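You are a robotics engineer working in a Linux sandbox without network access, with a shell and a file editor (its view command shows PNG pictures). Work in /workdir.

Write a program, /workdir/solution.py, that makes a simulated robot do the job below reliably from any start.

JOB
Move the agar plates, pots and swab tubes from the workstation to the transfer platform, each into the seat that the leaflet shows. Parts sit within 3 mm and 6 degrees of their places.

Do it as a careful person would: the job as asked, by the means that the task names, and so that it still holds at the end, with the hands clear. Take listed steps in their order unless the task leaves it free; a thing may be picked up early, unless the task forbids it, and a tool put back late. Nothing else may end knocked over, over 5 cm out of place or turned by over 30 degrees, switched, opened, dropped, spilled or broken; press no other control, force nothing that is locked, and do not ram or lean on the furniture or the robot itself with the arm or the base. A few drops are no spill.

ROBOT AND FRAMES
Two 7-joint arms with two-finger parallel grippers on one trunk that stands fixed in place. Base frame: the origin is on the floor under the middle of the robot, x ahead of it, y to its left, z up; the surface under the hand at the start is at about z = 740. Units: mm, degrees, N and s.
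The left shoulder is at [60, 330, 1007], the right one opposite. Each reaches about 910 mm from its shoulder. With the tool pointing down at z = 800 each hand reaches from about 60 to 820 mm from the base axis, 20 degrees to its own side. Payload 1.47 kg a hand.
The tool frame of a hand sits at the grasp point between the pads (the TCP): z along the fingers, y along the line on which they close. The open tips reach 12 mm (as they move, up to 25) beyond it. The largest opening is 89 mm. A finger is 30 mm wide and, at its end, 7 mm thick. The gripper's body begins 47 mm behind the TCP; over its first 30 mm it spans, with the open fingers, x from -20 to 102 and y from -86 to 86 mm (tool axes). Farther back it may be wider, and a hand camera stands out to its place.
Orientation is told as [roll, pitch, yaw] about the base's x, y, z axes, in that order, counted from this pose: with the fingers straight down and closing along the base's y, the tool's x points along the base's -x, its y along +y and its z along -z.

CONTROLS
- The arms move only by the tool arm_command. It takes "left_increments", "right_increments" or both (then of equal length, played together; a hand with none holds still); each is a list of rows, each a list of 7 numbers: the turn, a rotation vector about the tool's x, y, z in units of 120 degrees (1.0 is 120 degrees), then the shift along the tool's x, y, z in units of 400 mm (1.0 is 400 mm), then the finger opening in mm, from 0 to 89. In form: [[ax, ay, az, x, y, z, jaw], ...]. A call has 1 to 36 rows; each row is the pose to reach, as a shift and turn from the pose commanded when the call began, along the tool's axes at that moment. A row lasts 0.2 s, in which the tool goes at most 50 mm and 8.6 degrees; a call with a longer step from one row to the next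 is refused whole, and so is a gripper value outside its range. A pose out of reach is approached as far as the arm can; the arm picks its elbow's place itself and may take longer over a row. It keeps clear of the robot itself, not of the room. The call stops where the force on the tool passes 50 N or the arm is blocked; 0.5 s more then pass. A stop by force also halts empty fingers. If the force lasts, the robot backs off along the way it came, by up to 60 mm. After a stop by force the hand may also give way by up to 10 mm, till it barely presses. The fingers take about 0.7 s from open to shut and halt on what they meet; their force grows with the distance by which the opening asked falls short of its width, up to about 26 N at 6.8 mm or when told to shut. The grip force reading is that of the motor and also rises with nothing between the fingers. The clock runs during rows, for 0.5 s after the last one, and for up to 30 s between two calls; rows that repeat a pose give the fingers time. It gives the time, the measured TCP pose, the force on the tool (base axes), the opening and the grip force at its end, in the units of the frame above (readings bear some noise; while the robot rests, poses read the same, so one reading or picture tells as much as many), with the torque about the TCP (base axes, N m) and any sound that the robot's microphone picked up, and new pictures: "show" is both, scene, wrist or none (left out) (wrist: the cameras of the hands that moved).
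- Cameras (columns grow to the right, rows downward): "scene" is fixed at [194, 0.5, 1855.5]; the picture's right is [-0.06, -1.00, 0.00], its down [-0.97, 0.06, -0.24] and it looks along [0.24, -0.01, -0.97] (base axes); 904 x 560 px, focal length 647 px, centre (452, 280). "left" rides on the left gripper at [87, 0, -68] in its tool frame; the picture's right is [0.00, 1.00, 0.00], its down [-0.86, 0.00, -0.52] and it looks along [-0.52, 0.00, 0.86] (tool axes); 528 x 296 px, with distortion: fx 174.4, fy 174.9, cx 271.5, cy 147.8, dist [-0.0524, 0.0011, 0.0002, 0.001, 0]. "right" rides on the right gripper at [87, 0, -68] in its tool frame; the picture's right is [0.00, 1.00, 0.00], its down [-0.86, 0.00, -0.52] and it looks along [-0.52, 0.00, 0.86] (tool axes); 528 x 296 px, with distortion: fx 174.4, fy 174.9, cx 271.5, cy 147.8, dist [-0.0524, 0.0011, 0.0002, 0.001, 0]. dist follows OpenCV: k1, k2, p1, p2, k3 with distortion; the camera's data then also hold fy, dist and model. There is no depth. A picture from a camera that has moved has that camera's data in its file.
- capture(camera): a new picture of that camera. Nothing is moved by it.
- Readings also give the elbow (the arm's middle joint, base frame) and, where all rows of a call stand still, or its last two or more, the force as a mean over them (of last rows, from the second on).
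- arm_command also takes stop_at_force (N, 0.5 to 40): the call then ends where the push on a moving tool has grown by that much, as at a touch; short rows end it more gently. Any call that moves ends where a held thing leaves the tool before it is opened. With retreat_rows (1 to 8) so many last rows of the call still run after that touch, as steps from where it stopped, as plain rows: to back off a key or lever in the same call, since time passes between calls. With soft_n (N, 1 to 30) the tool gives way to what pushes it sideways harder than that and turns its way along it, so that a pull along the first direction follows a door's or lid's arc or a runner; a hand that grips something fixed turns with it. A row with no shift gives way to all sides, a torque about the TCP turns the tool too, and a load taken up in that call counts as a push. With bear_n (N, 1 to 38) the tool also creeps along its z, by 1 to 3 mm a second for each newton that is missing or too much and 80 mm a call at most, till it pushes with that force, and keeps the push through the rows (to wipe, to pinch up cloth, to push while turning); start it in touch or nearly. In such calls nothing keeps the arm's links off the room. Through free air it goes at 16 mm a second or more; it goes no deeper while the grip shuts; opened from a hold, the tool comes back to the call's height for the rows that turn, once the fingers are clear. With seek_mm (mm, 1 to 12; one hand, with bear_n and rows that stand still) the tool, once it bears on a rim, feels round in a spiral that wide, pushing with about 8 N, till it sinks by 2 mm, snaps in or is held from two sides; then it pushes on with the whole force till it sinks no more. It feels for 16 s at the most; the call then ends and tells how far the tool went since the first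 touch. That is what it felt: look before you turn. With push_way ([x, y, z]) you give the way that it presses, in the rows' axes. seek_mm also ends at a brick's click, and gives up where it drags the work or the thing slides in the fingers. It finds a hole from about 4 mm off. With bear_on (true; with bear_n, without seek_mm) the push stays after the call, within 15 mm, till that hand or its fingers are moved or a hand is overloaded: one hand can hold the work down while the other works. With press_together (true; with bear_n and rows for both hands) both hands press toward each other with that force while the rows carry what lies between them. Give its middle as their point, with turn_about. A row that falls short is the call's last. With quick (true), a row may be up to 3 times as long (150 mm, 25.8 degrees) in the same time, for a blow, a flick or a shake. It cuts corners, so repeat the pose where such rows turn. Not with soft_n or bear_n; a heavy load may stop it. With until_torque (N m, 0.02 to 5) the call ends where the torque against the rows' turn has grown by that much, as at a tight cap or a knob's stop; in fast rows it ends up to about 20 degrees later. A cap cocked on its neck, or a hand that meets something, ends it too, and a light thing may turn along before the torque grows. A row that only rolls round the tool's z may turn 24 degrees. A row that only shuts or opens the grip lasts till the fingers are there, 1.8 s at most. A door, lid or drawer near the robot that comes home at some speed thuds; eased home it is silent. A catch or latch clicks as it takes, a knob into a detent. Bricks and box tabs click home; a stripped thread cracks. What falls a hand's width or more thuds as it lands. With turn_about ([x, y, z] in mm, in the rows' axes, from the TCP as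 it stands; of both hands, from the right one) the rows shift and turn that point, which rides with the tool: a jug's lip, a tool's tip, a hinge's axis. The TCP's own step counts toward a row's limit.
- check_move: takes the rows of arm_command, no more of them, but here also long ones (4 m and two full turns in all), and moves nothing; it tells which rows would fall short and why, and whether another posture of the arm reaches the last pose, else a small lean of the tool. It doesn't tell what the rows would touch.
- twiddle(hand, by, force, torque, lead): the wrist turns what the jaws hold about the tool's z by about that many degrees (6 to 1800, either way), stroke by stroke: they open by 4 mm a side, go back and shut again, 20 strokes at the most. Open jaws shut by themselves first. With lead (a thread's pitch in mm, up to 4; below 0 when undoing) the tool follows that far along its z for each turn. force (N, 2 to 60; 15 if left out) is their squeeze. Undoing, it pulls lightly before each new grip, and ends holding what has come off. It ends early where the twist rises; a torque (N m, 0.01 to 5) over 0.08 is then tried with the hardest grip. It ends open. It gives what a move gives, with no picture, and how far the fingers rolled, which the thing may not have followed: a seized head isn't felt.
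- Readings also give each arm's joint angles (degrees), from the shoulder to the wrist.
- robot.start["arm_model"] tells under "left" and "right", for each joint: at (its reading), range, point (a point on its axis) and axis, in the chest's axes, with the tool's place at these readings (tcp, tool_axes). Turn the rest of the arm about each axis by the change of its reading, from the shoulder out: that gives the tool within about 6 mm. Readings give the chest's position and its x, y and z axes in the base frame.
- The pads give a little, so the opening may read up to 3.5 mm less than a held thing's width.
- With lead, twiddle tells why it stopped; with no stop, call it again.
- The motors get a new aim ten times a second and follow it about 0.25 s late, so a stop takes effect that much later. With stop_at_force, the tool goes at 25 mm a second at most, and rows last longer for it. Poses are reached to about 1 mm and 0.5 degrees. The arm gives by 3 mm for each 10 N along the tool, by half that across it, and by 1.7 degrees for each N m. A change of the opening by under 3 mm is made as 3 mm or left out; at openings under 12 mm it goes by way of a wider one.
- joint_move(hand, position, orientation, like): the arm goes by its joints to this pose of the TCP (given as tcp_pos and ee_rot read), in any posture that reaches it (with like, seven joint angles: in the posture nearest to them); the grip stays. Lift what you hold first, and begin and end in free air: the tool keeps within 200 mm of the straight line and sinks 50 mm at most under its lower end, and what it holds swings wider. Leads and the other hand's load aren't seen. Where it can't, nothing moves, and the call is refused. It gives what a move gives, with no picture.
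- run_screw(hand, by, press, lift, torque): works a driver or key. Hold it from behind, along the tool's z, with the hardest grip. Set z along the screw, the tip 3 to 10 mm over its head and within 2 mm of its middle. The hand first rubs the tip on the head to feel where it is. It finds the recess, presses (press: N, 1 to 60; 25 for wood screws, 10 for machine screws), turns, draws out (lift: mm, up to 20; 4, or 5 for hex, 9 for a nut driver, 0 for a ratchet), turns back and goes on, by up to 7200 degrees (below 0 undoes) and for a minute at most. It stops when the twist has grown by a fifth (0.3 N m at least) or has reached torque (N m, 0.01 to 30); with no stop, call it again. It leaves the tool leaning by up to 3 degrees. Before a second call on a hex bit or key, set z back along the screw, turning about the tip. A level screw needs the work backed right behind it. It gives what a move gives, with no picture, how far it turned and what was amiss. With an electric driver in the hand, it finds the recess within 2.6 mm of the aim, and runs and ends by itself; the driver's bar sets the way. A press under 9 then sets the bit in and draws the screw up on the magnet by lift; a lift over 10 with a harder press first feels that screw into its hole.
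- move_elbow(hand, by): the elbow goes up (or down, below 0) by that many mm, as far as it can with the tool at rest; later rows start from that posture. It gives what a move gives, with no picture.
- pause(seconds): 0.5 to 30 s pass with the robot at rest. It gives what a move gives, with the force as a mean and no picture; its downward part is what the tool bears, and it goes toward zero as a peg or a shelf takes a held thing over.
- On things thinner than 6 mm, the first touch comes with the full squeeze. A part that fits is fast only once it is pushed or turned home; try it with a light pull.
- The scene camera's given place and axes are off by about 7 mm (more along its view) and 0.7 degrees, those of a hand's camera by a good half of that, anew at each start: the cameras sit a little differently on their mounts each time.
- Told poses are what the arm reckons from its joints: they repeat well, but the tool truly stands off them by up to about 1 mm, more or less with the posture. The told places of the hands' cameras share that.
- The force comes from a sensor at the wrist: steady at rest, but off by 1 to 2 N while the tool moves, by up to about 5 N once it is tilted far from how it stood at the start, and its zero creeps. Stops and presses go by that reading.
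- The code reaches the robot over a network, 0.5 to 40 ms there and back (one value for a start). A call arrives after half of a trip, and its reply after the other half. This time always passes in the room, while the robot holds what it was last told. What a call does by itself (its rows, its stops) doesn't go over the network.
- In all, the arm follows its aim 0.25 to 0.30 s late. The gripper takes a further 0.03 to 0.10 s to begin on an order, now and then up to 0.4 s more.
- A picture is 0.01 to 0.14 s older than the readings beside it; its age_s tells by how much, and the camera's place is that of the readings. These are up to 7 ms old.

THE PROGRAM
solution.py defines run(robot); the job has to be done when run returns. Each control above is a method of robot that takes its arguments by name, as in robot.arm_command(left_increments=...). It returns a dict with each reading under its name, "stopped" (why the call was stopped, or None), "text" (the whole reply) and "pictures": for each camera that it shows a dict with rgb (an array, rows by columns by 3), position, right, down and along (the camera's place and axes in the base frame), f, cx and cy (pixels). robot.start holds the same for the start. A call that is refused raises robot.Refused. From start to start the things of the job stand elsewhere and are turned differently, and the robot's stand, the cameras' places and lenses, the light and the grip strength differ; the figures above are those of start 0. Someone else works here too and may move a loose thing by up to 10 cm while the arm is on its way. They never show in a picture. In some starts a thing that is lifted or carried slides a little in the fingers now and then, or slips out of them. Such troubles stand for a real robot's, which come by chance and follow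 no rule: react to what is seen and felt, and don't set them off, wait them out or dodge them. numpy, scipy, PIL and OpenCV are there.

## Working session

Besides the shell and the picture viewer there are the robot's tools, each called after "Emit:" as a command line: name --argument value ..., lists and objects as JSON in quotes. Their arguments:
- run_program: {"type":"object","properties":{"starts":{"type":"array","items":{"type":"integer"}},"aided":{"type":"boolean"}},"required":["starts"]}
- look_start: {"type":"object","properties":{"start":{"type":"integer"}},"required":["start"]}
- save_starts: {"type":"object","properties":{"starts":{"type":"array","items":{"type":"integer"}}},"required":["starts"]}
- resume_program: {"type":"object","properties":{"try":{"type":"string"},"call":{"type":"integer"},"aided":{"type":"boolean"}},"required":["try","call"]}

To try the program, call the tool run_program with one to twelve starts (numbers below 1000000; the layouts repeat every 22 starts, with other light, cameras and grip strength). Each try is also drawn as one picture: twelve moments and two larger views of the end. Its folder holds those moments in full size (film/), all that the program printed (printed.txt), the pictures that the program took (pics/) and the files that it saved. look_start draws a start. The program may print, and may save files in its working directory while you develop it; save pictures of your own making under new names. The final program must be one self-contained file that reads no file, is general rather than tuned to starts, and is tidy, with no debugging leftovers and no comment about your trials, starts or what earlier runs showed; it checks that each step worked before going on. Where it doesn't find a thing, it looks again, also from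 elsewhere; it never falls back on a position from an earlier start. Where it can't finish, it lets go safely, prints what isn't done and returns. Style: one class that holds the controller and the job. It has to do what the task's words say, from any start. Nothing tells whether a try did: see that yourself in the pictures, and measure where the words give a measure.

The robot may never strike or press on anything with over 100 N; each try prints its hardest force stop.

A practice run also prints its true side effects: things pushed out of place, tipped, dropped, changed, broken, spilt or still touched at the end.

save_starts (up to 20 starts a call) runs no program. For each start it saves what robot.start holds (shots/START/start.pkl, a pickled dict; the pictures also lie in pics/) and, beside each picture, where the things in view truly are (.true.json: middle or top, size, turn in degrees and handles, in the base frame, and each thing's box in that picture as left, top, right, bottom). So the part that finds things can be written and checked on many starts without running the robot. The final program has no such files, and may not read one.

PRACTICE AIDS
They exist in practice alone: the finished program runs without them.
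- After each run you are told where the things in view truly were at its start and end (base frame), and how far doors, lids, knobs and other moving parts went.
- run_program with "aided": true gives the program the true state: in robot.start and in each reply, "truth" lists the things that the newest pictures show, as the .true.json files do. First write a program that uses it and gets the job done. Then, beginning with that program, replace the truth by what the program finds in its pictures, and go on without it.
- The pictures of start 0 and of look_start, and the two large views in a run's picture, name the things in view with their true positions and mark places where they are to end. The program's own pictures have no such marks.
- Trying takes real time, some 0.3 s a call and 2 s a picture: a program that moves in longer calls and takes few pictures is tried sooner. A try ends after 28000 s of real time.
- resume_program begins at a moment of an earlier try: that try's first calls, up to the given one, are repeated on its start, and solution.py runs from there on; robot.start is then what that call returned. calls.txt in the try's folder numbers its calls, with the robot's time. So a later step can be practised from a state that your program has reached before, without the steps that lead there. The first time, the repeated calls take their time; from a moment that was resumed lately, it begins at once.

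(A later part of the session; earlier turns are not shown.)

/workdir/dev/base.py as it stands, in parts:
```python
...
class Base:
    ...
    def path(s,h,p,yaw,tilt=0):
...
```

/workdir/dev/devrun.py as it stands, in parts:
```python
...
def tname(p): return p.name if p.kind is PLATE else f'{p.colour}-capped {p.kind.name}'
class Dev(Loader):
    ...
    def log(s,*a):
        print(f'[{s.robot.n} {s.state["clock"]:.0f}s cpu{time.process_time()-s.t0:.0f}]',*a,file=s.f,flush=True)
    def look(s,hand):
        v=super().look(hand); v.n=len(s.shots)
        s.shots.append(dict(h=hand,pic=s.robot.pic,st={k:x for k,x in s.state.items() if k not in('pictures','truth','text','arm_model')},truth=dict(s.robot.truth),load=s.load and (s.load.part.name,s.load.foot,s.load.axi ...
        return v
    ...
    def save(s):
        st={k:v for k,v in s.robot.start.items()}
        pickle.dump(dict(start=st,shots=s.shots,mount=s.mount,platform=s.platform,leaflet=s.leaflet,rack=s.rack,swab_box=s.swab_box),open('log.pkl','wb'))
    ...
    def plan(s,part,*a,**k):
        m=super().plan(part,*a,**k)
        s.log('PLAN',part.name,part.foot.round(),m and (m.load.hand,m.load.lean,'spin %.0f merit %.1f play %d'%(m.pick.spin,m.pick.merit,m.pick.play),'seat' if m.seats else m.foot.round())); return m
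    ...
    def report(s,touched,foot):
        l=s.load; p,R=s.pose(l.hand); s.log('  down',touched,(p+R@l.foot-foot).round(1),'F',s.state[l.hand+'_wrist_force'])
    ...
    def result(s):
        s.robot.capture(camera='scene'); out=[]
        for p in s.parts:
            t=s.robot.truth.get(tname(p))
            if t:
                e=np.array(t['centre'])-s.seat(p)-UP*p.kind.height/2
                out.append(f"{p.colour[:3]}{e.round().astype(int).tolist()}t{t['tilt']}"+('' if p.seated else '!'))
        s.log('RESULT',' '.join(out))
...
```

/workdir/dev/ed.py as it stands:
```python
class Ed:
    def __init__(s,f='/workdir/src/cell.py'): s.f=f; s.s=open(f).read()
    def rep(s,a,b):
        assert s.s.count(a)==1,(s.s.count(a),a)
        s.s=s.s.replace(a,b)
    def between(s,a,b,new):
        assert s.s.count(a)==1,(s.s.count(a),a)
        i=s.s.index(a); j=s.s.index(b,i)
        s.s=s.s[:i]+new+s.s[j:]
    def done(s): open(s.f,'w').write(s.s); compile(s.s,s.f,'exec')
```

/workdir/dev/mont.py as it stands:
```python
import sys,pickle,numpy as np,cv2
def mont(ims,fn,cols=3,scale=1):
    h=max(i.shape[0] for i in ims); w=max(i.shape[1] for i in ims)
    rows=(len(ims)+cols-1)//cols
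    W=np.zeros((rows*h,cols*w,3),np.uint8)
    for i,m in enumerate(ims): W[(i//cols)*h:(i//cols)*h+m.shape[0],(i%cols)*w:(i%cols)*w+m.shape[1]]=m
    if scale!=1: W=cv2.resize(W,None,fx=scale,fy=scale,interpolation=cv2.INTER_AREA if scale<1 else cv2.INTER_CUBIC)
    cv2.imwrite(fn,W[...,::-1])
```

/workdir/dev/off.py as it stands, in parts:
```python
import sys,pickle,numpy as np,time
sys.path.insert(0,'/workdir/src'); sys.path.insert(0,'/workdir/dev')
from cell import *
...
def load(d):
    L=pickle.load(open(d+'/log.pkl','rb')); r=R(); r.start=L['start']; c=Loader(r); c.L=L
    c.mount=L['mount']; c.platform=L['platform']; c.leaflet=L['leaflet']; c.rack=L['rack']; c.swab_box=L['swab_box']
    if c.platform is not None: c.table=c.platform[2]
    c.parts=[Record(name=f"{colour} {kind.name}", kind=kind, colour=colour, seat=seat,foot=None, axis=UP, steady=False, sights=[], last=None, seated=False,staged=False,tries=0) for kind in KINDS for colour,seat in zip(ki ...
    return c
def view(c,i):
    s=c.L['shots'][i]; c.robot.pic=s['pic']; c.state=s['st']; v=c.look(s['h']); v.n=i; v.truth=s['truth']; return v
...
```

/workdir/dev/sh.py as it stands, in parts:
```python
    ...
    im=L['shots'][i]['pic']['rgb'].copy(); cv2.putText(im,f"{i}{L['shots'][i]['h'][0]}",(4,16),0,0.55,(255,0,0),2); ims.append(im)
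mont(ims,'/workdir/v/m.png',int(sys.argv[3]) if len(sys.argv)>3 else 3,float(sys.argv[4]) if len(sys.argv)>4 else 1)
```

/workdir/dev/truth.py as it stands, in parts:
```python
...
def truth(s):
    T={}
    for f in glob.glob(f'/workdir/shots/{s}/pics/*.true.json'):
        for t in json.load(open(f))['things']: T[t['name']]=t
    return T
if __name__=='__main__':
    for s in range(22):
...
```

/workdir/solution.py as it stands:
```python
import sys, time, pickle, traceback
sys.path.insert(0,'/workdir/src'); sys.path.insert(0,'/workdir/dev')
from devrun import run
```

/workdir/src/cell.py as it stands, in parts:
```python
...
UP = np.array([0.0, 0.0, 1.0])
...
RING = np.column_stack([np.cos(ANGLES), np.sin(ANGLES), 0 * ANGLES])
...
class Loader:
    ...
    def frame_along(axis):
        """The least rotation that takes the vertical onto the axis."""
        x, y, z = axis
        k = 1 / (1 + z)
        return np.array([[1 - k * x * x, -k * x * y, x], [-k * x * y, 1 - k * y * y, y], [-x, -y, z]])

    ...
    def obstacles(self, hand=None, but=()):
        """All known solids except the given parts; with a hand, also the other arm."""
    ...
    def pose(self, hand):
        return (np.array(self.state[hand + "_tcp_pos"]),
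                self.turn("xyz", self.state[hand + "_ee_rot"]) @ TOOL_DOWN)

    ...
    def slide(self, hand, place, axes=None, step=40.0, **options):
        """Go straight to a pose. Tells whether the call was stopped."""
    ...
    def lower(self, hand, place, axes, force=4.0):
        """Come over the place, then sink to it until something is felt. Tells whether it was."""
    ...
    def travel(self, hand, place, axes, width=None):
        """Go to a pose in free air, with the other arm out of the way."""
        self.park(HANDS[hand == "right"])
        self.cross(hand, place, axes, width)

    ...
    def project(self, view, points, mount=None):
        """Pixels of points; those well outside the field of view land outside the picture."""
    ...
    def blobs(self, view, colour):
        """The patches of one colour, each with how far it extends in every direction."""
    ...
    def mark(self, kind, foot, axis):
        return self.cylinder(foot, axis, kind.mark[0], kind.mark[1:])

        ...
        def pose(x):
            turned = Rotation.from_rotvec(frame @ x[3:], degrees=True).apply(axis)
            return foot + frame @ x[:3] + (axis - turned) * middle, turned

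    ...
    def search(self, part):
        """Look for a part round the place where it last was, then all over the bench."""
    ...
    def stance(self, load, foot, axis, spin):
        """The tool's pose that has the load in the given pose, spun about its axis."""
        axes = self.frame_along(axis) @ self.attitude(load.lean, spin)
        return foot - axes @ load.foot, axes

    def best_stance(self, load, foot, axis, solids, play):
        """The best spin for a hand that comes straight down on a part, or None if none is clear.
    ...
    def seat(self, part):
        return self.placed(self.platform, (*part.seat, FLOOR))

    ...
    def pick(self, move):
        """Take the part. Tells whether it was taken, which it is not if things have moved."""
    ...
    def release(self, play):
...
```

```bash
cd /workdir && cat runs/010_*/dev.txt
```

```text
[13 20s cpu1] calib right 5 True [ 556.6 -235.   739.8    0.1] [ 0.76  1.22 -9.87  0.44  0.08 -0.69] 467.4
[15 28s cpu1] plan 6 ['purple', 'yellow', 'red', 'brown', 'blue', 'orange', 'green', 'green', 'black', 'pink']
[34 62s cpu2] calib left 5 True [ 556.6 -235.   739.8    0.1] [-1.59  0.51  0.15  0.28 -0.    0.04] 403.4
[45 83s cpu15] leaflet [ 708.9 -280.6  741.3    3.6] rack [729.4  49.3 739.8  -0.2] box (array([909., 375., 780.]), array([58., 91., 40.]))
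[45 83s cpu15]    purple agar plate: err [ 0.2  0.5 -0.2] tilt 0/0 steady n4
[45 83s cpu15]    yellow agar plate: err [ 0.2 -0.5 -0.2] tilt 0/0 steady n4
[45 83s cpu15]    red agar plate: err [-0.5  0.4 -0.2] tilt 0/0 steady n4
[45 83s cpu15]    brown agar plate: err [ 0.1 -0.2 -0.2] tilt 0/0 steady n4
[45 83s cpu15]    blue pot: err [0.  0.9 0.3] tilt 0/0 steady n4
[45 83s cpu15]    orange pot: err [0.2 0.1 0.3] tilt 0/0 steady n4
[45 83s cpu15]    green pot: err [-0.2  0.   0.3] tilt 0/0 steady n4
[45 83s cpu15]    green swab tube: err [0.1 0.2 0.3] tilt 0/0 steady n4
[45 83s cpu15]    black swab tube: err [-0.7 -0.9  0.3] tilt 0/0 steady n4
[45 83s cpu15]    pink swab tube: err [0.2 0.1 0.3] tilt 0/0 steady n4
[45 83s cpu15] PLAN purple agar plate [626. 306. 740.] ('left', 0, 'spin 90 merit 11.0 play 18', array([380., -90., 740.]))
[47 98s cpu15]   sight 19 purple agar plate: err [ 0.   0.4 -0.2] tilt 0/0 steady n4
[49 100s cpu16]   sight 20 purple agar plate: err [-0.   0.5 -0.2] tilt 0/0 steady n4
[55 111s cpu16]   grip 21 moved [-0.   0.3  5.2] lean 0.1 purple agar plate: err [ 1.2  0.7 -1.1] tilt 1/1 steady n4 w 56.4
[57 114s cpu16]   down True [-0.  -0.1 -1. ] F [0.1, -0.1, 0.8]
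[60 116s cpu17]   sight 22 purple agar plate: err [ 0.5  1.  -0.2] tilt 0/0 steady n1
[60 116s cpu17] PLAN purple agar plate [379. -90. 740.] ('right', 0, 'spin 100 merit 11.0 play 18', 'seat')
[63 125s cpu17]   sight 23 purple agar plate: err [ 0.2  0.7 -0.2] tilt 0/0 steady n2
[65 127s cpu18]   sight 24 purple agar plate: err [ 0.   0.6 -0.2] tilt 0/0 steady n3
[69 132s cpu18] STOPPED arm_command stopped in row 8 (right hand): the held thing left the tool; the commanded pose is now the measured one
[69 135s cpu18] CROSS FAIL right [ -3. 497. 848.   0.   0.  63.] [ 12. 451. 832.   0.  -0.  63.] [  6.   8.   5. 131.  -1.  41. 118.] the purple agar plate slipped out of the fingers
[69 135s cpu18] SETBACK the purple agar plate slipped out of the fingers
[72 140s cpu18] PLAN purple agar plate [ 463. -176.  740.] ('right', 0, 'spin 160 merit 11.0 play 18', 'seat')
[74 143s cpu19]   sight 26 purple agar plate: err [-0.4 -0.3 -0.2] tilt 0/0 steady n2
[76 144s cpu19]   sight 27 purple agar plate: err [-0.8 -0.3 -0.2] tilt 0/0 steady n3
[79 150s cpu19] CROSS FAIL right [ -3. 497. 848.   0.   0.  63.] [ 21. 430. 804.  -0.   0. 139.] [ 17.   9.   4. 137.  -0.  34.  41.] the right hand finds no clear way
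[79 150s cpu19] SETBACK the right hand finds no clear way
[79 150s cpu20] PLAN purple agar plate [ 462. -176.  740.] ('right', 0, 'spin 160 merit 11.0 play 18', 'seat')
[81 152s cpu20]   sight 28 purple agar plate: MISSING
[81 152s cpu20] SETBACK the purple agar plate is not where it was
[83 155s cpu20] PLAN purple agar plate [ 463. -175.  740.] ('right', 0, 'spin 160 merit 11.0 play 18', 'seat')
[85 158s cpu20]   sight 30 purple agar plate: MISSING
[85 158s cpu20] SETBACK the purple agar plate is not where it was
[87 161s cpu21] PLAN purple agar plate [ 463. -175.  740.] ('right', 0, 'spin 160 merit 11.0 play 18', 'seat')
[89 164s cpu21]   sight 32 purple agar plate: MISSING
[89 164s cpu21] SETBACK the purple agar plate is not where it was
[91 166s cpu21] PLAN purple agar plate [ 463. -175.  740.] ('right', 0, 'spin 160 merit 11.0 play 18', 'seat')
[93 169s cpu21]   sight 34 purple agar plate: MISSING
[93 169s cpu21] SETBACK the purple agar plate is not where it was
[95 172s cpu22] PLAN purple agar plate [ 463. -175.  740.] ('right', 0, 'spin 160 merit 11.0 play 18', 'seat')
[97 175s cpu22]   sight 36 purple agar plate: MISSING
[97 175s cpu22] SETBACK the purple agar plate is not where it was
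[97 175s cpu22] PLAN yellow agar plate [576.  70. 746.] ('right', 0, 'spin 100 merit 11.0 play 18', 'seat')
[99 178s cpu22]   sight 37 yellow agar plate: err [ 0.1 -0.5 -0.2] tilt 0/0 steady n4
[101 180s cpu23]   sight 38 yellow agar plate: err [-0.6 -0.2 -0.2] tilt 0/0 steady n1
[101 180s cpu23] PLAN yellow agar plate [662.  23. 746.] ('right', 0, 'spin 140 merit 10.7 play 18', 'seat')
[103 182s cpu23]   sight 39 yellow agar plate: err [-0.7 -0.3 -0.2] tilt 0/0 steady n2
[105 184s cpu23]   sight 40 yellow agar plate: err [-0.8 -0.4 -0.2] tilt 0/0 steady n3
[108 189s cpu24] CROSS FAIL right [  6. 500. 849.   0.   0.  64.] [ 30. 699. 810.   0.  -0. 109.] [26. 59.  8. 54. -7. 68. 73.] the right hand finds no clear way
[108 189s cpu24] SETBACK the right hand finds no clear way
[108 189s cpu24] PLAN yellow agar plate [662.  23. 746.] ('right', 0, 'spin 140 merit 10.7 play 18', 'seat')
[110 191s cpu24]   sight 41 yellow agar plate: MISSING
[110 191s cpu24] SETBACK the yellow agar plate is not where it was
[113 201s cpu24] PLAN yellow agar plate [655.  15. 746.] ('right', 0, 'spin 140 merit 11.0 play 18', 'seat')
[116 211s cpu25]   sight 43 yellow agar plate: MISSING
[116 211s cpu25] SETBACK the yellow agar plate is not where it was
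[119 221s cpu25] PLAN yellow agar plate [655.  14. 746.] ('right', 0, 'spin 140 merit 11.0 play 18', 'seat')
[122 231s cpu25]   sight 45 yellow agar plate: MISSING
[122 231s cpu25] SETBACK the yellow agar plate is not where it was
[125 240s cpu26] PLAN yellow agar plate [655.  15. 746.] ('right', 0, 'spin 140 merit 11.0 play 18', 'seat')
[128 250s cpu26]   sight 47 yellow agar plate: MISSING
[128 250s cpu26] SETBACK the yellow agar plate is not where it was
[131 260s cpu26] PLAN yellow agar plate [655.  14. 746.] ('right', 0, 'spin 140 merit 11.0 play 18', 'seat')
[134 270s cpu27]   sight 49 yellow agar plate: MISSING
[134 270s cpu27] SETBACK the yellow agar plate is not where it was
[137 281s cpu27] PLAN yellow agar plate [655.  14. 746.] ('right', 0, 'spin 140 merit 11.0 play 18', 'seat')
[140 290s cpu28]   sight 51 yellow agar plate: MISSING
[140 290s cpu28] SETBACK the yellow agar plate is not where it was
[140 290s cpu28] PLAN red agar plate [635. 176. 746.] ('right', 15, 'spin 220 merit 9.8 play 18', 'seat')
[142 294s cpu28]   sight 52 red agar plate: err [-0.7 -0.3 -0.2] tilt 0/0 steady n4
[144 296s cpu29]   sight 53 red agar plate: err [-0.8 -0.7 -0.2] tilt 0/0 steady n4
[144 296s cpu29] PLAN red agar plate [635. 175. 746.] ('right', 15, 'spin 210 merit 9.7 play 18', 'seat')
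[146 298s cpu29]   sight 54 red agar plate: err [-0.7 -0.7 -0.2] tilt 0/0 steady n4
[146 298s cpu29] PLAN red agar plate [635. 175. 746.] ('right', 15, 'spin 210 merit 9.6 play 18', 'seat')
[148 300s cpu30]   sight 55 red agar plate: err [-0.7 -0.8 -0.2] tilt 0/0 steady n4
[150 302s cpu30]   sight 56 red agar plate: err [-0.8 -0.8 -0.2] tilt 0/0 steady n4
[156 314s cpu30]   grip 57 moved [-1.5  0.8  1.4] lean -0.1 red agar plate: err [-1.8 -1.4 -2.2] tilt 0/0 steady n4 w 56.4
[156 314s cpu30]   seat shift [-0.   0.1  0.5] 349.0
[158 317s cpu30]   down True [-0.1 -0.4  0.6] F [0.5, 0.4, 0.3]
[161 320s cpu31]   sight 58 red agar plate: err [-0.5 -0.9 -0.2] tilt 0/0 steady n1
[161 320s cpu31] PLAN brown agar plate [366.  58. 740.] ('right', 0, 'spin 120 merit 11.0 play 18', 'seat')
[164 324s cpu31]   sight 59 brown agar plate: err [-0.6  0.1 -0.2] tilt 0/0 steady n4
[166 326s cpu32]   sight 60 brown agar plate: err [-1.   0.4 -0.2] tilt 0/0 steady n4
[171 334s cpu32]   grip 61 moved [0. 0. 0.] lean 0.0 brown agar plate: err [-0.5  0.8  0.1] tilt 0/0 steady n4 w 56.8
[171 334s cpu32]   seat shift [ 0.2 -0.1  0.8] 139.0
[173 337s cpu32]   down True [ 0.3  0.5 -0.8] F [0.8, 1.0, 1.0]
[176 340s cpu32]   sight 62 brown agar plate: err [-0.7  1.6 -0.2] tilt 0/0 steady n1
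[176 340s cpu32] PLAN blue pot [711. 261. 740.] ('left', 0, 'spin 60 merit 11.0 play 18', array([380., -90., 740.]))
[179 349s cpu33]   sight 63 blue pot: err [-0.1  1.   0.3] tilt 0/0 steady n4
[181 351s cpu33]   sight 64 blue pot: err [-0.1  1.1  0.3] tilt 0/0 steady n4
[186 360s cpu33]   grip 65 moved [-0.6  0.3  0.7] lean -0.1 blue pot: err [ 1.  -0.1 -0.7] tilt 0/0 steady n4 w 41.2
[188 363s cpu33]   down True [-0.1 -0.3 -0.7] F [0.0, 0.1, 0.6]
[191 366s cpu33]   sight 66 blue pot: err [0.5 0.  0.3] tilt 0/0 steady n1
[191 366s cpu34] PLAN blue pot [380. -90. 740.] ('right', 0, 'spin 140 merit 11.0 play 18', 'seat')
[194 375s cpu34]   sight 67 blue pot: err [ 0.2 -0.3  0.3] tilt 0/0 steady n2
[196 376s cpu34]   sight 68 blue pot: err [-0.  -0.6  0.3] tilt 0/0 steady n3
[201 385s cpu34]   grip 69 moved [1.1 0.1 0.1] lean 0.3 blue pot: err [-0.4 -0.7  0.1] tilt 1/1 steady n3 w 41.2
[201 385s cpu34]   seat shift [-0.4 -0.1  0.2] 262.0
[203 388s cpu34]   down True [1.1 0.3 0.2] F [0.7, 0.9, 0.2]
[206 391s cpu34]   sight 70 blue pot: err [-0.8  0.4  0.3] tilt 0/0 steady n1
[206 391s cpu35] PLAN orange pot [394. 168. 740.] ('right', 0, 'spin 120 merit 11.0 play 18', 'seat')
[209 396s cpu35]   sight 71 orange pot: err [ 0.1 -0.8  0.3] tilt 0/0 steady n4
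[211 397s cpu35]   sight 72 orange pot: err [-0.3 -0.8  0.3] tilt 0/0 steady n4
[216 406s cpu35]   grip 73 moved [ 0.   0.2 -0.1] lean 0.1 orange pot: err [-0.1  0.   0.3] tilt 0/0 steady n4 w 40.8
[216 406s cpu35]   seat shift [-0.1  0.   0.4] 187.0
[218 409s cpu35]   down True [-0.3  0.7 -0.1] F [1.3, 0.8, -0.2]
[221 412s cpu36]   sight 74 orange pot: err [-1.2 -1.2  2.7] tilt 3/0 ASKEW n1
[221 412s cpu36] PLAN orange pot [ 642. -170.  794.] ('right', 0, 'spin -84 merit 10.8 play 18', array([380., -90., 740.]))
[224 419s cpu36]   sight 75 orange pot: err [-0.3 -0.9  0.3] tilt 0/0 steady n2
[224 419s cpu36] PLAN orange pot [ 643. -172.  792.] ('right', 0, 'spin 80 merit 11.0 play 18', 'seat')
[226 426s cpu36]   sight 76 orange pot: err [0.  0.1 1. ] tilt 3/0 ASKEW n3
[226 426s cpu37] PLAN orange pot [ 644. -169.  793.] ('right', 0, 'spin -107 merit 10.9 play 18', array([380., -90., 740.]))
[228 432s cpu37]   sight 77 orange pot: err [-0.1 -1.   0.3] tilt 0/0 steady n4
[228 432s cpu37] PLAN orange pot [ 643. -172.  792.] ('right', 0, 'spin 90 merit 11.0 play 18', 'seat')
[230 438s cpu37]   sight 78 orange pot: err [0.2 0.4 0.9] tilt 3/0 ASKEW n4
[230 438s cpu37] PLAN orange pot [ 644. -169.  792.] ('right', 0, 'spin -106 merit 10.9 play 18', array([380., -90., 740.]))
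[232 444s cpu38]   sight 79 orange pot: err [-0.1 -0.9  0.3] tilt 0/0 steady n4
[232 444s cpu38] PLAN orange pot [ 643. -172.  792.] ('right', 0, 'spin 80 merit 11.0 play 18', 'seat')
[234 450s cpu38]   sight 80 orange pot: err [0.2 0.4 0.8] tilt 3/0 ASKEW n4
[234 450s cpu38] PLAN orange pot [ 644. -169.  792.] ('right', 0, 'spin -101 merit 10.9 play 18', array([380., -90., 740.]))
[236 456s cpu38]   sight 81 orange pot: err [-0.1 -0.9  0.3] tilt 0/0 steady n4
[236 456s cpu39] PLAN green pot [440. 297. 740.] ('right', 15, 'spin 240 merit 11.0 play 18', 'seat')
[238 460s cpu39]   sight 82 green pot: err [-0.3 -0.8  0.3] tilt 0/0 steady n4
[240 462s cpu39]   sight 83 green pot: err [-0.4 -1.1  0.3] tilt 0/0 steady n4
[246 473s cpu39]   grip 84 moved [-1.   0.5  1.7] lean 0.0 green pot: err [-0.7 -1.3 -2.7] tilt 0/0 steady n4 w 41.6
[246 473s cpu39]   seat shift [ 0.2 -0.6  0.1] 79.0
[248 477s cpu39]   down True [-0.5  0.3 -2.3] F [1.2, 0.4, 0.1]
[251 479s cpu39]   sight 85 green pot: err [-0.5 -1.2  0.3] tilt 0/0 steady n1
[251 479s cpu40] PLAN green swab tube [729.  50. 746.] ('right', 15, 'spin 210 merit 9.8 play 18', 'seat')
[254 483s cpu40]   sight 86 green swab tube: err [-0.5 -0.1  0.3] tilt 0/0 steady n4
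[254 483s cpu40] PLAN green swab tube [729.  50. 746.] ('right', 15, 'spin 210 merit 9.9 play 18', 'seat')
[257 485s cpu40]   sight 87 green swab tube: err [-0.5 -0.1  0.3] tilt 0/0 steady n4
[259 487s cpu40]   sight 88 green swab tube: err [-0.5 -0.5  0.3] tilt 0/0 steady n4
[265 497s cpu40]   grip 89 moved [0. 0. 0.] lean 0.0 green swab tube: err [-0.8 -0.1 -0.7] tilt 0/0 steady n4 w 15.2
[265 497s cpu40]   seat shift [-0.1 -0.2  0. ] 188.0
[267 501s cpu40]   down True [-0.  -0.1 -0.1] F [0.8, 0.6, 0.4]
[270 504s cpu41]   sight 90 green swab tube: err [-17.8   0.6  -3.3] tilt 20/0 ASKEW n1
[270 504s cpu41] PLAN green swab tube [ 613. -368.  791.] ('right', 0, 'spin 55 merit 11.0 play 18', 'seat')
[273 510s cpu41]   sight 91 green swab tube: MISSING
[273 510s cpu41] SETBACK the green swab tube is not where it was
[277 519s cpu41] PLAN green swab tube [ 654. -385.  791.] ('right', 0, 'spin 127 merit 10.5 play 18', 'seat')
[279 525s cpu42]   sight 94 green swab tube: MISSING
[279 525s cpu42] SETBACK the green swab tube is not where it was
[287 546s cpu42] PLAN green swab tube [ 643. -370.  790.] ('right', 0, 'spin 136 merit 11.0 play 18', 'seat')
[289 553s cpu43]   sight 99 green swab tube: MISSING
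[289 553s cpu43] SETBACK the green swab tube is not where it was
[293 560s cpu43] PLAN green swab tube [ 643. -381.  790.] ('right', 0, 'spin 74 merit 10.7 play 18', 'seat')
[296 568s cpu43]   sight 102 green swab tube: MISSING
[296 568s cpu43] SETBACK the green swab tube is not where it was
[300 576s cpu44] PLAN green swab tube [ 642. -379.  790.] ('right', 0, 'spin 71 merit 10.8 play 18', 'seat')
[302 584s cpu44]   sight 105 green swab tube: MISSING
[302 584s cpu44] SETBACK the green swab tube is not where it was
[306 592s cpu44] PLAN green swab tube [ 643. -377.  790.] ('right', 0, 'spin 66 merit 10.9 play 18', 'seat')
[309 601s cpu44]   sight 108 green swab tube: MISSING
[309 601s cpu44] SETBACK the green swab tube is not where it was
[309 601s cpu45] PLAN black swab tube [728.  95. 746.] ('right', 25, 'spin 210 merit 10.9 play 18', 'seat')
[311 606s cpu45]   sight 109 black swab tube: err [-0.7 -0.2  0.3] tilt 0/0 steady n2
[313 608s cpu45]   sight 110 black swab tube: err [-0.7 -0.4  0.3] tilt 0/0 steady n3
[319 620s cpu45]   grip 111 moved [-2.2  0.1  2. ] lean 0.5 black swab tube: err [-2.8 -0.5 -3.6] tilt 0/0 steady n3 w 15.2
[319 620s cpu45]   seat shift [ 0.1 -0.1  0.4] 164.0
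[321 622s cpu45]   down True [ 0.3  0.6 24. ] F [0.9, 0.5, -0.1]
[324 625s cpu46]   sight 112 black swab tube: err [ 8.4 -2.3  2.3] tilt 10/0 ASKEW n1
[324 625s cpu46] PLAN black swab tube [ 660. -334.  794.] ('right', 0, 'spin 169 merit 10.9 play 18', 'seat')
[326 628s cpu46]   sight 113 black swab tube: MISSING
[326 628s cpu46] SETBACK the black swab tube is not where it was
[330 634s cpu47] PLAN black swab tube [ 646. -333.  792.] ('right', 0, 'spin 111 merit 10.9 play 18', 'seat')
[332 640s cpu47]   sight 116 black swab tube: MISSING
[332 640s cpu47] SETBACK the black swab tube is not where it was
[334 644s cpu47] PLAN black swab tube [ 648. -330.  792.] ('right', 0, 'spin -171 merit 11.0 play 18', 'seat')
[336 646s cpu47]   sight 118 black swab tube: err [ 0.4 -1.2  1. ] tilt 0/0 ASKEW n2
[338 648s cpu48]   sight 119 black swab tube: err [ 1.2 -1.3  0.5] tilt 1/0 ASKEW n3
[340 652s cpu48] SETBACK the fingers met something beside the black swab tube
[340 652s cpu48] PLAN black swab tube [ 646. -332.  792.] ('right', 0, 'spin 161 merit 11.0 play 18', 'seat')
[342 654s cpu48]   sight 120 black swab tube: err [-0.9 -1.4  0.6] tilt 2/0 ASKEW n4
[344 655s cpu49]   sight 121 black swab tube: err [ 1.9 -0.9  0.4] tilt 2/0 ASKEW n4
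[349 664s cpu49]   grip 122 moved [0. 0. 0.] lean 0.0 black swab tube: err [-0.6 -1.1  0. ] tilt 0/2 ASKEW n4 w 14.8
[349 664s cpu49]   seat shift [-0.5 -0.5  0.3] 257.0
[351 668s cpu49]   down True [ 0.5 -0.1  0.3] F [1.0, -0.1, -0.2]
[354 671s cpu49]   sight 123 black swab tube: err [-112.5   40.7    0.6] tilt 14/0 ASKEW n1
[354 671s cpu49] PLAN black swab tube [ 529. -279.  793.] ('right', 0, 'spin -75 merit 10.4 play 18', 'seat')
[356 678s cpu49]   sight 124 black swab tube: err [ 3.5 -2.5 -0.8] tilt 4/0 ASKEW n1
[356 678s cpu49] PLAN black swab tube [ 650. -333.  791.] ('right', 0, 'spin 143 merit 10.9 play 18', 'seat')
[358 683s cpu50]   sight 125 black swab tube: err [ 11.9 -11.1  28.1] tilt 0/0 steady n1
[358 683s cpu50] PLAN black swab tube [ 656. -340.  820.] ('right', 0, 'spin 60 merit 11.0 play 18', 'seat')
[360 687s cpu50]   sight 126 black swab tube: err [ 66.6 130.3 -51.7] tilt 0/0 steady n1
[360 687s cpu50] PLAN pink swab tube [729.   3. 746.] ('right', 15, 'spin 210 merit 10.9 play 18', 'seat')
[362 693s cpu51]   sight 127 pink swab tube: err [-0.3 -0.7  0.3] tilt 0/0 steady n2
[364 694s cpu51]   sight 128 pink swab tube: err [-0.5 -0.6  0.3] tilt 0/0 steady n3
[370 704s cpu51]   grip 129 moved [0. 0. 0.] lean 0.0 pink swab tube: err [-1.  -0.5 -0.3] tilt 0/0 steady n3 w 15.2
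[370 704s cpu51]   seat shift [-0.1 -0.2  0.2] 210.0
[372 708s cpu51]   down True [ 0.2 -0.5 -0.6] F [1.1, 0.9, 0.0]
[375 710s cpu51]   sight 130 pink swab tube: err [-41.7  67.9   0. ] tilt 7/0 ASKEW n1
[375 710s cpu52] PLAN pink swab tube [ 598. -225.  792.] ('right', 0, 'spin 158 merit 8.6 play 18', 'seat')
[378 714s cpu52]   sight 131 pink swab tube: err [-7.1 -5.4 -3. ] tilt 12/0 ASKEW n1
[378 714s cpu52] PLAN pink swab tube [ 630. -300.  789.] ('right', 0, 'spin 63 merit 10.8 play 18', 'seat')
[380 718s cpu52]   sight 132 pink swab tube: err [-6.3 -2.   0.6] tilt 11/0 ASKEW n2
[380 718s cpu53] PLAN pink swab tube [ 630. -295.  793.] ('right', 0, 'spin 69 merit 10.9 play 18', 'seat')
[382 720s cpu53]   sight 133 pink swab tube: err [0.5 8.3 0.6] tilt 11/0 ASKEW n3
[382 720s cpu53] PLAN pink swab tube [ 645. -273.  793.] ('right', 0, 'spin -91 merit 10.5 play 18', 'seat')
[384 727s cpu53]   sight 134 pink swab tube: err [-2.3 -0.1  0.2] tilt 4/0 ASKEW n4
[384 727s cpu53] PLAN pink swab tube [ 639. -291.  792.] ('right', 0, 'spin 70 merit 11.0 play 18', 'seat')
[386 734s cpu54]   sight 135 pink swab tube: err [0.3 8.2 0.4] tilt 11/0 ASKEW n4
[386 734s cpu54] PLAN pink swab tube [ 644. -273.  793.] ('right', 0, 'spin -89 merit 10.5 play 18', 'seat')
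[388 741s cpu54]   sight 136 pink swab tube: err [0.3 8.2 0.4] tilt 11/0 ASKEW n4
[390 742s cpu54]   sight 137 pink swab tube: err [-1.9 -3.4  1. ] tilt 6/0 ASKEW n4
[390 742s cpu55] PLAN pink swab tube [ 639. -297.  793.] ('right', 0, 'spin 65 merit 10.8 play 18', 'seat')
[393 750s cpu55]   sight 138 pink swab tube: err [-2.4 -3.4  1.1] tilt 6/0 ASKEW n4
[396 755s cpu55] RESULT pur[-94, 178, -52]t0! yel[98, 289, -46]t0! red[0, 0, 0]t0 bro[1, 0, 0]t0 blu[0, 0, 0]t0 ora[-1, 1, 0]t0! gre[1, 1, 0]t0 gre[0, 0, 0]t0! bla[0, 1, 0]t0! pin[0, 0, 0]t0!
```

```bash
cd /workdir && cat > dev/dbg.py <<'E'
import sys; sys.path.insert(0,'/workdir/dev')
from off import *
from mont import mont
def crop(c,i,name,half=70,z=3):
    v=view(c,i); p=[q for q in c.parts if q.name.startswith(name)][0]; t=v.truth[tname(p)]
    foot=np.array(t['centre'])-UP*p.kind.height/2
    px=c.project(v,c.mark(p.kind,foot,UP)); m=np.clip(px.mean(0).astype(int),[half,half],[528-half,296-half])
    im=c.L['shots'][i]['pic']['rgb']; im=(255*(im/255.)**0.7).astype(np.uint8)
    im=cv2.resize(im,None,fx=z,fy=z,interpolation=cv2.INTER_CUBIC)
    f=lambda q:np.round((q+0.5)*z-0.5).astype(np.int32)
    if t['tilt']<3: cv2.polylines(im,[cv2.convexHull(f(px))],True,(255,255,255),1)
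    for b in c.blobs(v,p.colour):
        cv2.polylines(im,[f(b.outline)],True,(255,0,0),1)
        for q,ok in zip(b.outline[(b.outline@RING[:,:2].T).argmax(0)],b.valid):
            if ok: cv2.circle(im,tuple(f(q)),2,(0,255,255),-1)
    im=im[(m[1]-half)*z:(m[1]+half)*z,(m[0]-half)*z:(m[0]+half)*z].copy()
    cv2.putText(im,f'{i} {name}',(4,16),0,0.55,(255,255,0),2); return im
if __name__=='__main__':
    c=load(sys.argv[1])
    mont([crop(c,int(a.split(':')[0]),a.split(':')[1].replace('_',' '),int((a+':65').split(':')[2])) for a in sys.argv[2:]],'/workdir/v/m.png',4)
E
python dev/dbg.py runs/010_start0 57:red 61:brown 84:green_p 74:orange 89:green_s 90:green_s 91:green_s 111:black 112:black 123:black 129:pink 130:pink
```

```text
(no output)
```

View /workdir/v/m.png

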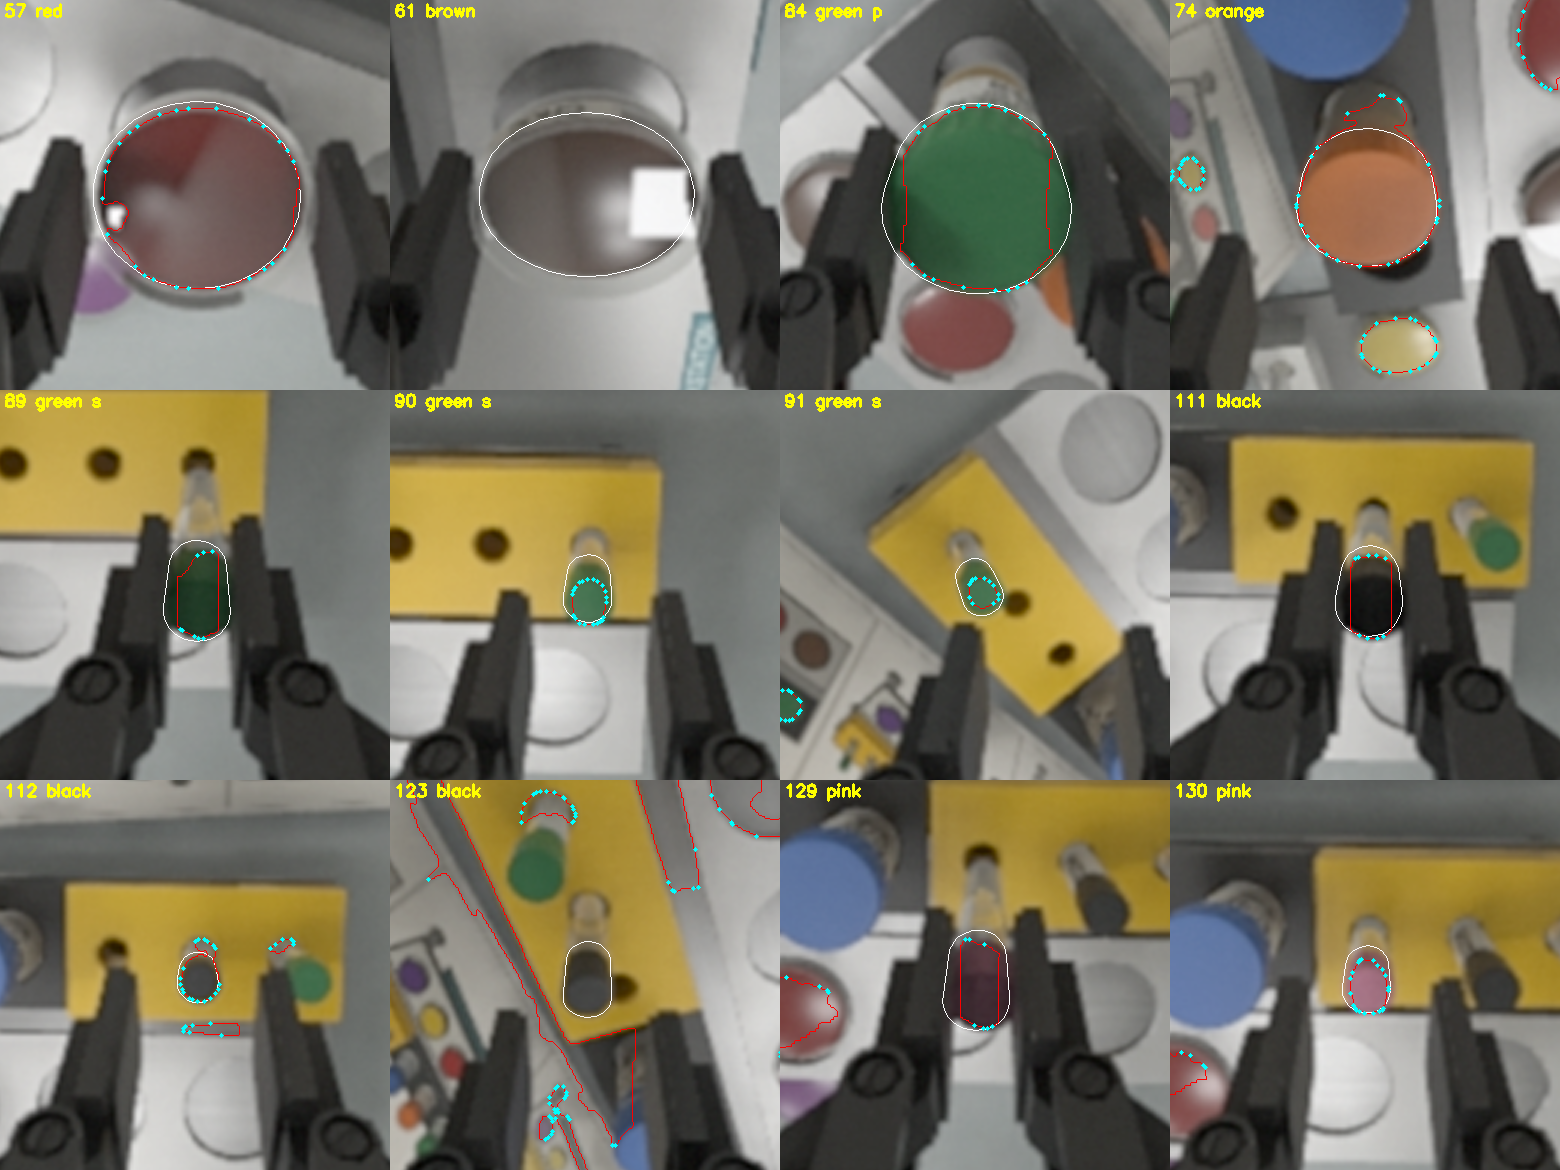

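```bash
cd /workdir && python - <<'E'
import sys; sys.path.insert(0,'dev')
from ed import Ed
e=Ed()
e.between('''        frame = self.frame_along(axis)
        return np.vstack([(RING''','''    @staticmethod
    def on_sheet''','''        ring = RING @ self.frame_along(axis if axis[2] >= 0 else -axis).T * radius
        return np.vstack([foot + axis * height + ring for height in heights])

''')
e.done()
E
cat > dev/exp1.py <<'E'
from devrun import *
class X(Dev):
    offs=iter([(2,0),(0,0),(0,2.5),(-3,0),(2.5,0),(0,0),(-1.5,-3),(2.5,0),(0,0),(-2,2)]*3)
    def truthrel(s,tag):
        l=s.load; s.look(l.hand); t=s.robot.truth[tname(l.part)]; p,R=s.pose(l.hand)
        s.log('  ',tag,'rel',((np.array(t['centre'])-p)-R@(l.foot+l.axis*l.part.kind.height/2)).round(1),'tilt',t['tilt'],'seat',(np.array(t['centre'])-s.seat(l.part)-UP*l.part.kind.height/2).round(1))
    def put(s,move):
        load=s.load; hand,part,kind=load.hand,load.part,load.part.kind
        s.truthrel('lifted')
        solids,foot=s.obstacles(),move.foot
        drop=s.best_stance(load,foot,move.axis,solids,14) or s.best_stance(load,foot,move.axis,solids,8)
        rim=kind.depth if move.seats else 0
        off=np.r_[next(s.offs),0] if move.seats else np.zeros(3)
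        place,axes=s.stance(load,foot+off,move.axis,drop.spin)
        s.travel(hand,place+(rim+20)*UP,axes)
        s.truthrel('over')
        touched=s.lower(hand,place-3*UP,axes); s.report(touched,foot); s.truthrel(f'down {off}')
        if move.seats:
            t=s.state['clock']
            s.slide(hand,s.pose(hand)[0],bear_n=5,seek_mm=5,push_way=(-UP@axes).tolist())
            s.log('   seek',round(s.state['clock']-t,1),s.state['stopped'],[l for l in s.state['text'].split('\n') if 'felt' in l or 'seek' in l or 'touch' in l]); s.report(touched,foot); s.truthrel('sought')
        s.release(drop.play); part.staged=not move.seats
        s.look(hand); t=s.robot.truth[tname(part)]
        s.log('   released',(np.array(t['centre'])-foot-UP*kind.height/2).round(1),t['tilt'])
        part.foot,part.axis,part.steady,part.seated=foot,UP,True,move.seats
    def handle(s,part):
        if part.foot is None: s.search(part)
        move=s.plan(part)
        if s.pick(move): s.put(move)
def run(robot):
    d=X(robot)
    try:
        d.run(); d.result()
    except Exception: d.log(traceback.format_exc())
    d.save()
E
sed -i 's/from devrun import run/from exp1 import run/' solution.py
```

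```text
(no output)
```

Emit:
run_program --starts '[0]' --aided true

```text
start 0: the program ran to its end; ended at 502 s after 271 calls; force stops 0; side effects: none; picture: runs/011_start0/film.png
truly, at the start (base frame, mm): brown agar plate middle [366.0, 58.0, 748.0], turned 52.0 degrees; red agar plate middle [636.0, 176.0, 754.0], turned -70.0 degrees; yellow agar plate middle [576.0, 70.0, 754.0], turned 123.0 degrees; purple agar plate middle [626.0, 305.0, 748.0], turned -77.0 degrees; green-capped pot middle [440.0, 297.0, 775.0], turned 116.0 degrees; orange-capped pot middle [394.0, 168.0, 775.0], turned 165.0 degrees; blue-capped pot middle [711.0, 260.0, 775.0], turned 170.0 degrees; pink-capped swab tube middle [729.0, 5.0, 788.0], turned -90.0 degrees; black-capped swab tube middle [729.0, 95.0, 788.0], turned -90.0 degrees; green-capped swab tube middle [729.0, 50.0, 788.0], turned -90.0 degrees
truly, at the end (base frame, mm): brown agar plate middle [558.0, -117.0, 800.0], turned 23.0 degrees; red agar plate middle [557.0, -197.0, 800.0], turned -79.0 degrees; yellow agar plate middle [556.0, -274.0, 800.0], turned 98.0 degrees; purple agar plate middle [557.0, -352.0, 800.0], turned -177.0 degrees; green-capped pot middle [644.0, -109.0, 827.0], turned 110.0 degrees; orange-capped pot middle [644.0, -172.0, 827.0], turned 127.0 degrees; blue-capped pot middle [645.0, -235.0, 827.0], turned 97.0 degrees; pink-capped swab tube middle [645.0, -290.0, 834.0], turned -119.0 degrees; black-capped swab tube middle [645.0, -329.0, 834.0], turned -120.0 degrees; green-capped swab tube middle [644.0, -369.0, 834.0], turned -121.0 degrees
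```

```bash
cd /workdir && grep -v sight runs/011_*/dev.txt | tail -n +15 | cut -d']' -f2- | cut -c1-260
```

```text
 PLAN purple agar plate [626. 305. 740.] ('left', 0, 'spin 90 merit 11.0 play 18', array([380., -90., 740.]))
    lifted rel [-0.4 -0.1  0.8] tilt 0 seat [ 67.9 657.  -15.8]
    over rel [-0.2  0.   0.1] tilt 0 seat [-178.1  263.   -31.8]
   down True [ 0.2 -0.7 -0.2] F [0.4, 0.3, 0.7]
    down [0. 0. 0.] rel [-0.2 -0.3  0.4] tilt 0 seat [-177.1  261.   -51.8]
    released [ 0.  -1.   0.2] 0
 PLAN purple agar plate [380. -90. 740.] ('right', 0, 'spin 100 merit 11.0 play 18', 'seat')
    lifted rel [-0.2  0.4  0.1] tilt 0 seat [-178.1  261.   -15.8]
    over rel [-0.5  0.6  0.3] tilt 0 seat [ 1.9 -0.  23.2]
   down True [1.1 0.4 3.2] F [-0.2, 0.1, 0.6]
    down [2 0 0] rel [-0.1 -0.5 -0. ] tilt 0 seat [ 0.9 -0.   3.2]
 STOPPED arm_command stopped in row 1 (right hand): it sank and bears again, or is held from two sides; the commanded pose is now the measured one
    seek 8.3 stopped in row 1 (right hand): it sank and bears again, or is held from two sides; the commanded pose is now the measured one ['the right tool went since the first touch: [-2.2, -0.9, -2.8]']
   down True [-0.5 -0.7  0.5] F [1.2, 0.8, 1.0]
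    sought rel [-0.4 -0.4 -0.3] tilt 0 seat [-1.1 -1.   0.2]
    released [-0.1 -0.   0.2] 0
 PLAN yellow agar plate [576.  70. 746.] ('right', 0, 'spin 100 merit 11.0 play 18', 'seat')
    lifted rel [-0.1 -0.6  0.2] tilt 0 seat [ 19.2 343.   -9.8]
    over rel [ 0.2 -1.1  0.7] tilt 0 seat [ 1.2 -1.  25.2]
   down True [ 0.2 -0.2 -0.3] F [0.6, 0.1, 0.7]
    down [0 0 0] rel [ 0.  -0.8  0.5] tilt 0 seat [ 0.2 -1.   0.2]
    seek 17.1 None ['the right tool went since the first touch: [-1.6, 0.2, 0.3]']
   down True [-0.5  0.6 -0.1] F [10.1, 3.7, 3.2]
    sought rel [-0.2 -0.5  0.3] tilt 1 seat [-0.8 -0.   0.2]
    released [-0.8 -0.   0.2] 0
 PLAN red agar plate [635. 176. 746.] ('right', 15, 'spin 220 merit 9.9 play 18', 'seat')
 PLAN red agar plate [635. 175. 746.] ('right', 15, 'spin 220 merit 9.9 play 18', 'seat')
 PLAN red agar plate [636. 175. 746.] ('right', 15, 'spin 220 merit 9.9 play 18', 'seat')
    lifted rel [0.9 0.4 0.1] tilt 0 seat [ 79.5 371.  -10.8]
    over rel [0.9 0.9 0.5] tilt 0 seat [ 1.5  3.  23.2]
   down True [0.6 2.7 3.6] F [0.3, 0.1, 0.4]
    down [0.  2.5 0. ] rel [0.8 0.3 0.6] tilt 4 seat [1.5 3.  4.2]
 STOPPED arm_command stopped in row 1 (right hand): it sank and bears again, or is held from two sides; the commanded pose is now the measured one
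    seek 10.5 stopped in row 1 (right hand): it sank and bears again, or is held from two sides; the commanded pose is now the measured one ['the right tool went since the first touch: [-2.1, -4.2, -4.0]']
   down True [-0.7 -1.4 -0.5] F [0.9, 1.4, 1.3]
    sought rel [1.2 0.4 0.7] tilt 1 seat [ 0.5 -1.   0.2]
    released [ 0.5 -1.   0.2] 0
 PLAN brown agar plate [366.  58. 740.] ('right', 0, 'spin 120 merit 11.0 play 18', 'seat')
    lifted rel [ 0.  -1.  -0.3] tilt 0 seat [-191.3  175.   -15.8]
    over rel [-0.4 -1.  -0.1] tilt 0 seat [-1.3 -0.  24.2]
   down True [-3.1  0.6  5. ] F [0.5, 0.8, 1.1]
    down [-3  0  0] rel [-0.2 -1.6  0.2] tilt 0 seat [-3.3 -1.   5.2]
 STOPPED arm_command stopped in row 1 (right hand): it sank and bears again, or is held from two sides; the commanded pose is now the measured one
    seek 8.4 stopped in row 1 (right hand): it sank and bears again, or is held from two sides; the commanded pose is now the measured one ['the right tool went since the first touch: [4.5, 1.3, -4.7]']
   down True [1.7 2.2 0.1] F [0.5, 0.5, 1.2]
    sought rel [ 0.  -1.2  0.1] tilt 0 seat [1.7 1.  0.2]
    released [1.7 1.  0.2] 0
 PLAN blue pot [711. 261. 740.] ('left', 0, 'spin 60 merit 11.0 play 18', array([380., -90., 740.]))
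    lifted rel [-0.2 -0.2 -0.1] tilt 0 seat [ 66.3 495.7 -16.3]
    over rel [-0.1  0.2 -0.9] tilt 0 seat [-262.7  144.7  -35.3]
   down True [ 0.9 -0.3  1.1] F [0.0, 0.5, 0.3]
    down [0. 0. 0.] rel [ 0.2  0.2 -0.4] tilt 0 seat [-262.7  144.7  -51.3]
    released [ 1.   0.  -0.3] 0
 PLAN blue pot [380. -90. 740.] ('right', 0, 'spin 100 merit 11.0 play 18', 'seat')
    lifted rel [-0.2  0.2  0.5] tilt 0 seat [-263.7  144.7  -16.3]
    over rel [ 0.5 -0.1 -0.1] tilt 0 seat [ 3.3 -0.3 34.7]
   down True [ 1.2  0.3 11.7] F [-1.2, 0.5, 0.7]
    down [2.5 0.  0. ] rel [-0.1 -0.6 -0. ] tilt 0 seat [ 1.3 -0.3 11.7]
 STOPPED arm_command stopped in row 1 (right hand): it sank and bears again, or is held from two sides; the commanded pose is now the measured one
    seek 3.3 stopped in row 1 (right hand): it sank and bears again, or is held from two sides; the commanded pose is now the measured one ['the right tool went since the first touch: [-1.5, -0.1, -11.6]']
   down True [ 1.2 -0.3  0.1] F [0.4, 0.2, 0.6]
    sought rel [ 0.4 -0.2  0.6] tilt 1 seat [ 1.3 -0.3  0.7]
    released [ 1.3 -0.3 -0.3] 0
 PLAN orange pot [394. 167. 740.] ('right', 0, 'spin 120 merit 11.0 play 18', 'seat')
    lifted rel [-0.2  0.7  0.3] tilt 0 seat [-250.5  338.7  -16.3]
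    over rel [-0.3  0.7 -0.1] tilt 0 seat [-0.5 -0.3 34.7]
   down True [0.3 0.3 0. ] F [0.4, 0.2, 0.4]
    down [0 0 0] rel [ 0.2  0.4 -0.3] tilt 0 seat [ 0.5  0.7 -0.3]
    seek 17.2 None ['the right tool went since the first touch: [1.7, 6.9, 0.9]']
   down True [2.4 6.8 0.8] F [-5.3, -2.4, 5.7]
    sought rel [-1.  -3.3  0.9] tilt 8 seat [1.5 3.7 1.7]
    released [ 0.5 -0.3 -0.3] 0
 PLAN green pot [439. 298. 740.] ('right', 15, 'spin 240 merit 11.0 play 18', 'seat')
    lifted rel [0.5 0.4 0.1] tilt 0 seat [-203.3  404.7  -16.3]
    over rel [0.5 0.1 0.2] tilt 0 seat [-1.3 -3.3 32.7]
   down True [-0.2 -1.1  0. ] F [1.2, 1.0, 0.7]
    down [-1.5 -3.   0. ] rel [-0.  -0.   0.7] tilt 0 seat [-0.3 -1.3  0.7]
    seek 17.2 None ['the right tool went since the first touch: [4.1, 3.1, 0.4]']
   down True [3.8 2.1 0.3] F [0.3, 3.0, 4.8]
    sought rel [-1.  -1.2  1.4] tilt 4 seat [2.7 0.7 1.7]
    released [ 0.7 -0.3 -0.3] 0
 PLAN green swab tube [729.  50. 746.] ('right', 15, 'spin 210 merit 9.9 play 18', 'seat')
    lifted rel [0.7 0.3 0.7] tilt 0 seat [ 84.9 418.7  -9.3]
    over rel [0.5 0.6 0.8] tilt 0 seat [ 1.9  0.7 47.7]
   down True [ 2.8 -0.3 27.8] F [0.5, 0.5, 0.5]
    down [2.5 0.  0. ] rel [ 1.  -0.1 -0.1] tilt 0 seat [ 3.9 -0.3 27.7]
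 STOPPED arm_command stopped in row 1 (right hand): it sank and bears again, or is held from two sides; the commanded pose is now the measured one
    seek 4.9 stopped in row 1 (right hand): it sank and bears again, or is held from two sides; the commanded pose is now the measured one ['the right tool went since the first touch: [-1.3, 0.0, -27.8]']
   down True [-0.4  0.  -0. ] F [0.6, 0.7, 0.5]
    sought rel [ 0.5 -0.4  0.7] tilt 1 seat [ 0.9 -0.3  0.7]
    released [-0.1  0.7 -0.3] 0
 PLAN black swab tube [728.  94. 746.] ('right', 25, 'spin 210 merit 10.9 play 18', 'seat')
    lifted rel [ 0.7  0.8 -0.2] tilt 0 seat [ 85.  424.7 -10.3]
    over rel [ 0.7 -0.1  0.6] tilt 0 seat [ 1.  -0.3 47.7]
   down True [-0.3  0.3 -0.1] F [0.8, 0.1, 0.3]
    down [0 0 0] rel [1.2 0.5 0.8] tilt 0 seat [1.  0.7 0.7]
    seek 17.2 None ['the right tool went since the first touch: [0.1, 1.2, -0.5]']
   down True [ 0.2  1.4 -0.7] F [-3.3, -2.4, 6.6]
    sought rel [ 0.7 -0.5  0.4] tilt 1 seat [ 1.   0.7 -0.3]
    released [ 1.   0.7 -0.3] 0
 PLAN pink swab tube [730.   2. 746.] ('right', 15, 'spin 210 merit 10.9 play 18', 'seat')
    lifted rel [0.5 0.7 0.7] tilt 1 seat [ 85.1 294.7  -9.3]
    over rel [ 1.  -0.1  0.5] tilt 1 seat [-1.9  1.7 46.7]
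   down True [-0.9  0.7  7.4] F [1.6, -1.3, -0.8]
    down [-2  2  0] rel [ 1.2 -0.2  0.3] tilt 1 seat [0.1 0.7 7.7]
    seek 18.3 None ['the right tool went since the first touch: [-1.2, 0.8, -0.4]']
   down True [-2.4  1.5 -0.6] F [-1.4, -5.0, 5.4]
    sought rel [ 1.5 -0.9  1.3] tilt 2 seat [-0.9  0.7  0.7]
    released [ 1.1 -0.3 -0.3] 0
 RESULT pur[0, 0, 0]t0 yel[-1, 0, 0]t0 red[0, -1, 0]t0 bro[2, 1, 0]t0 blu[1, 0, 0]t0 ora[1, 0, 0]t0 gre[1, 0, 0]t0 gre[0, 1, 0]t0 bla[1, 1, 0]t0 pin[1, 0, 0]t0
```

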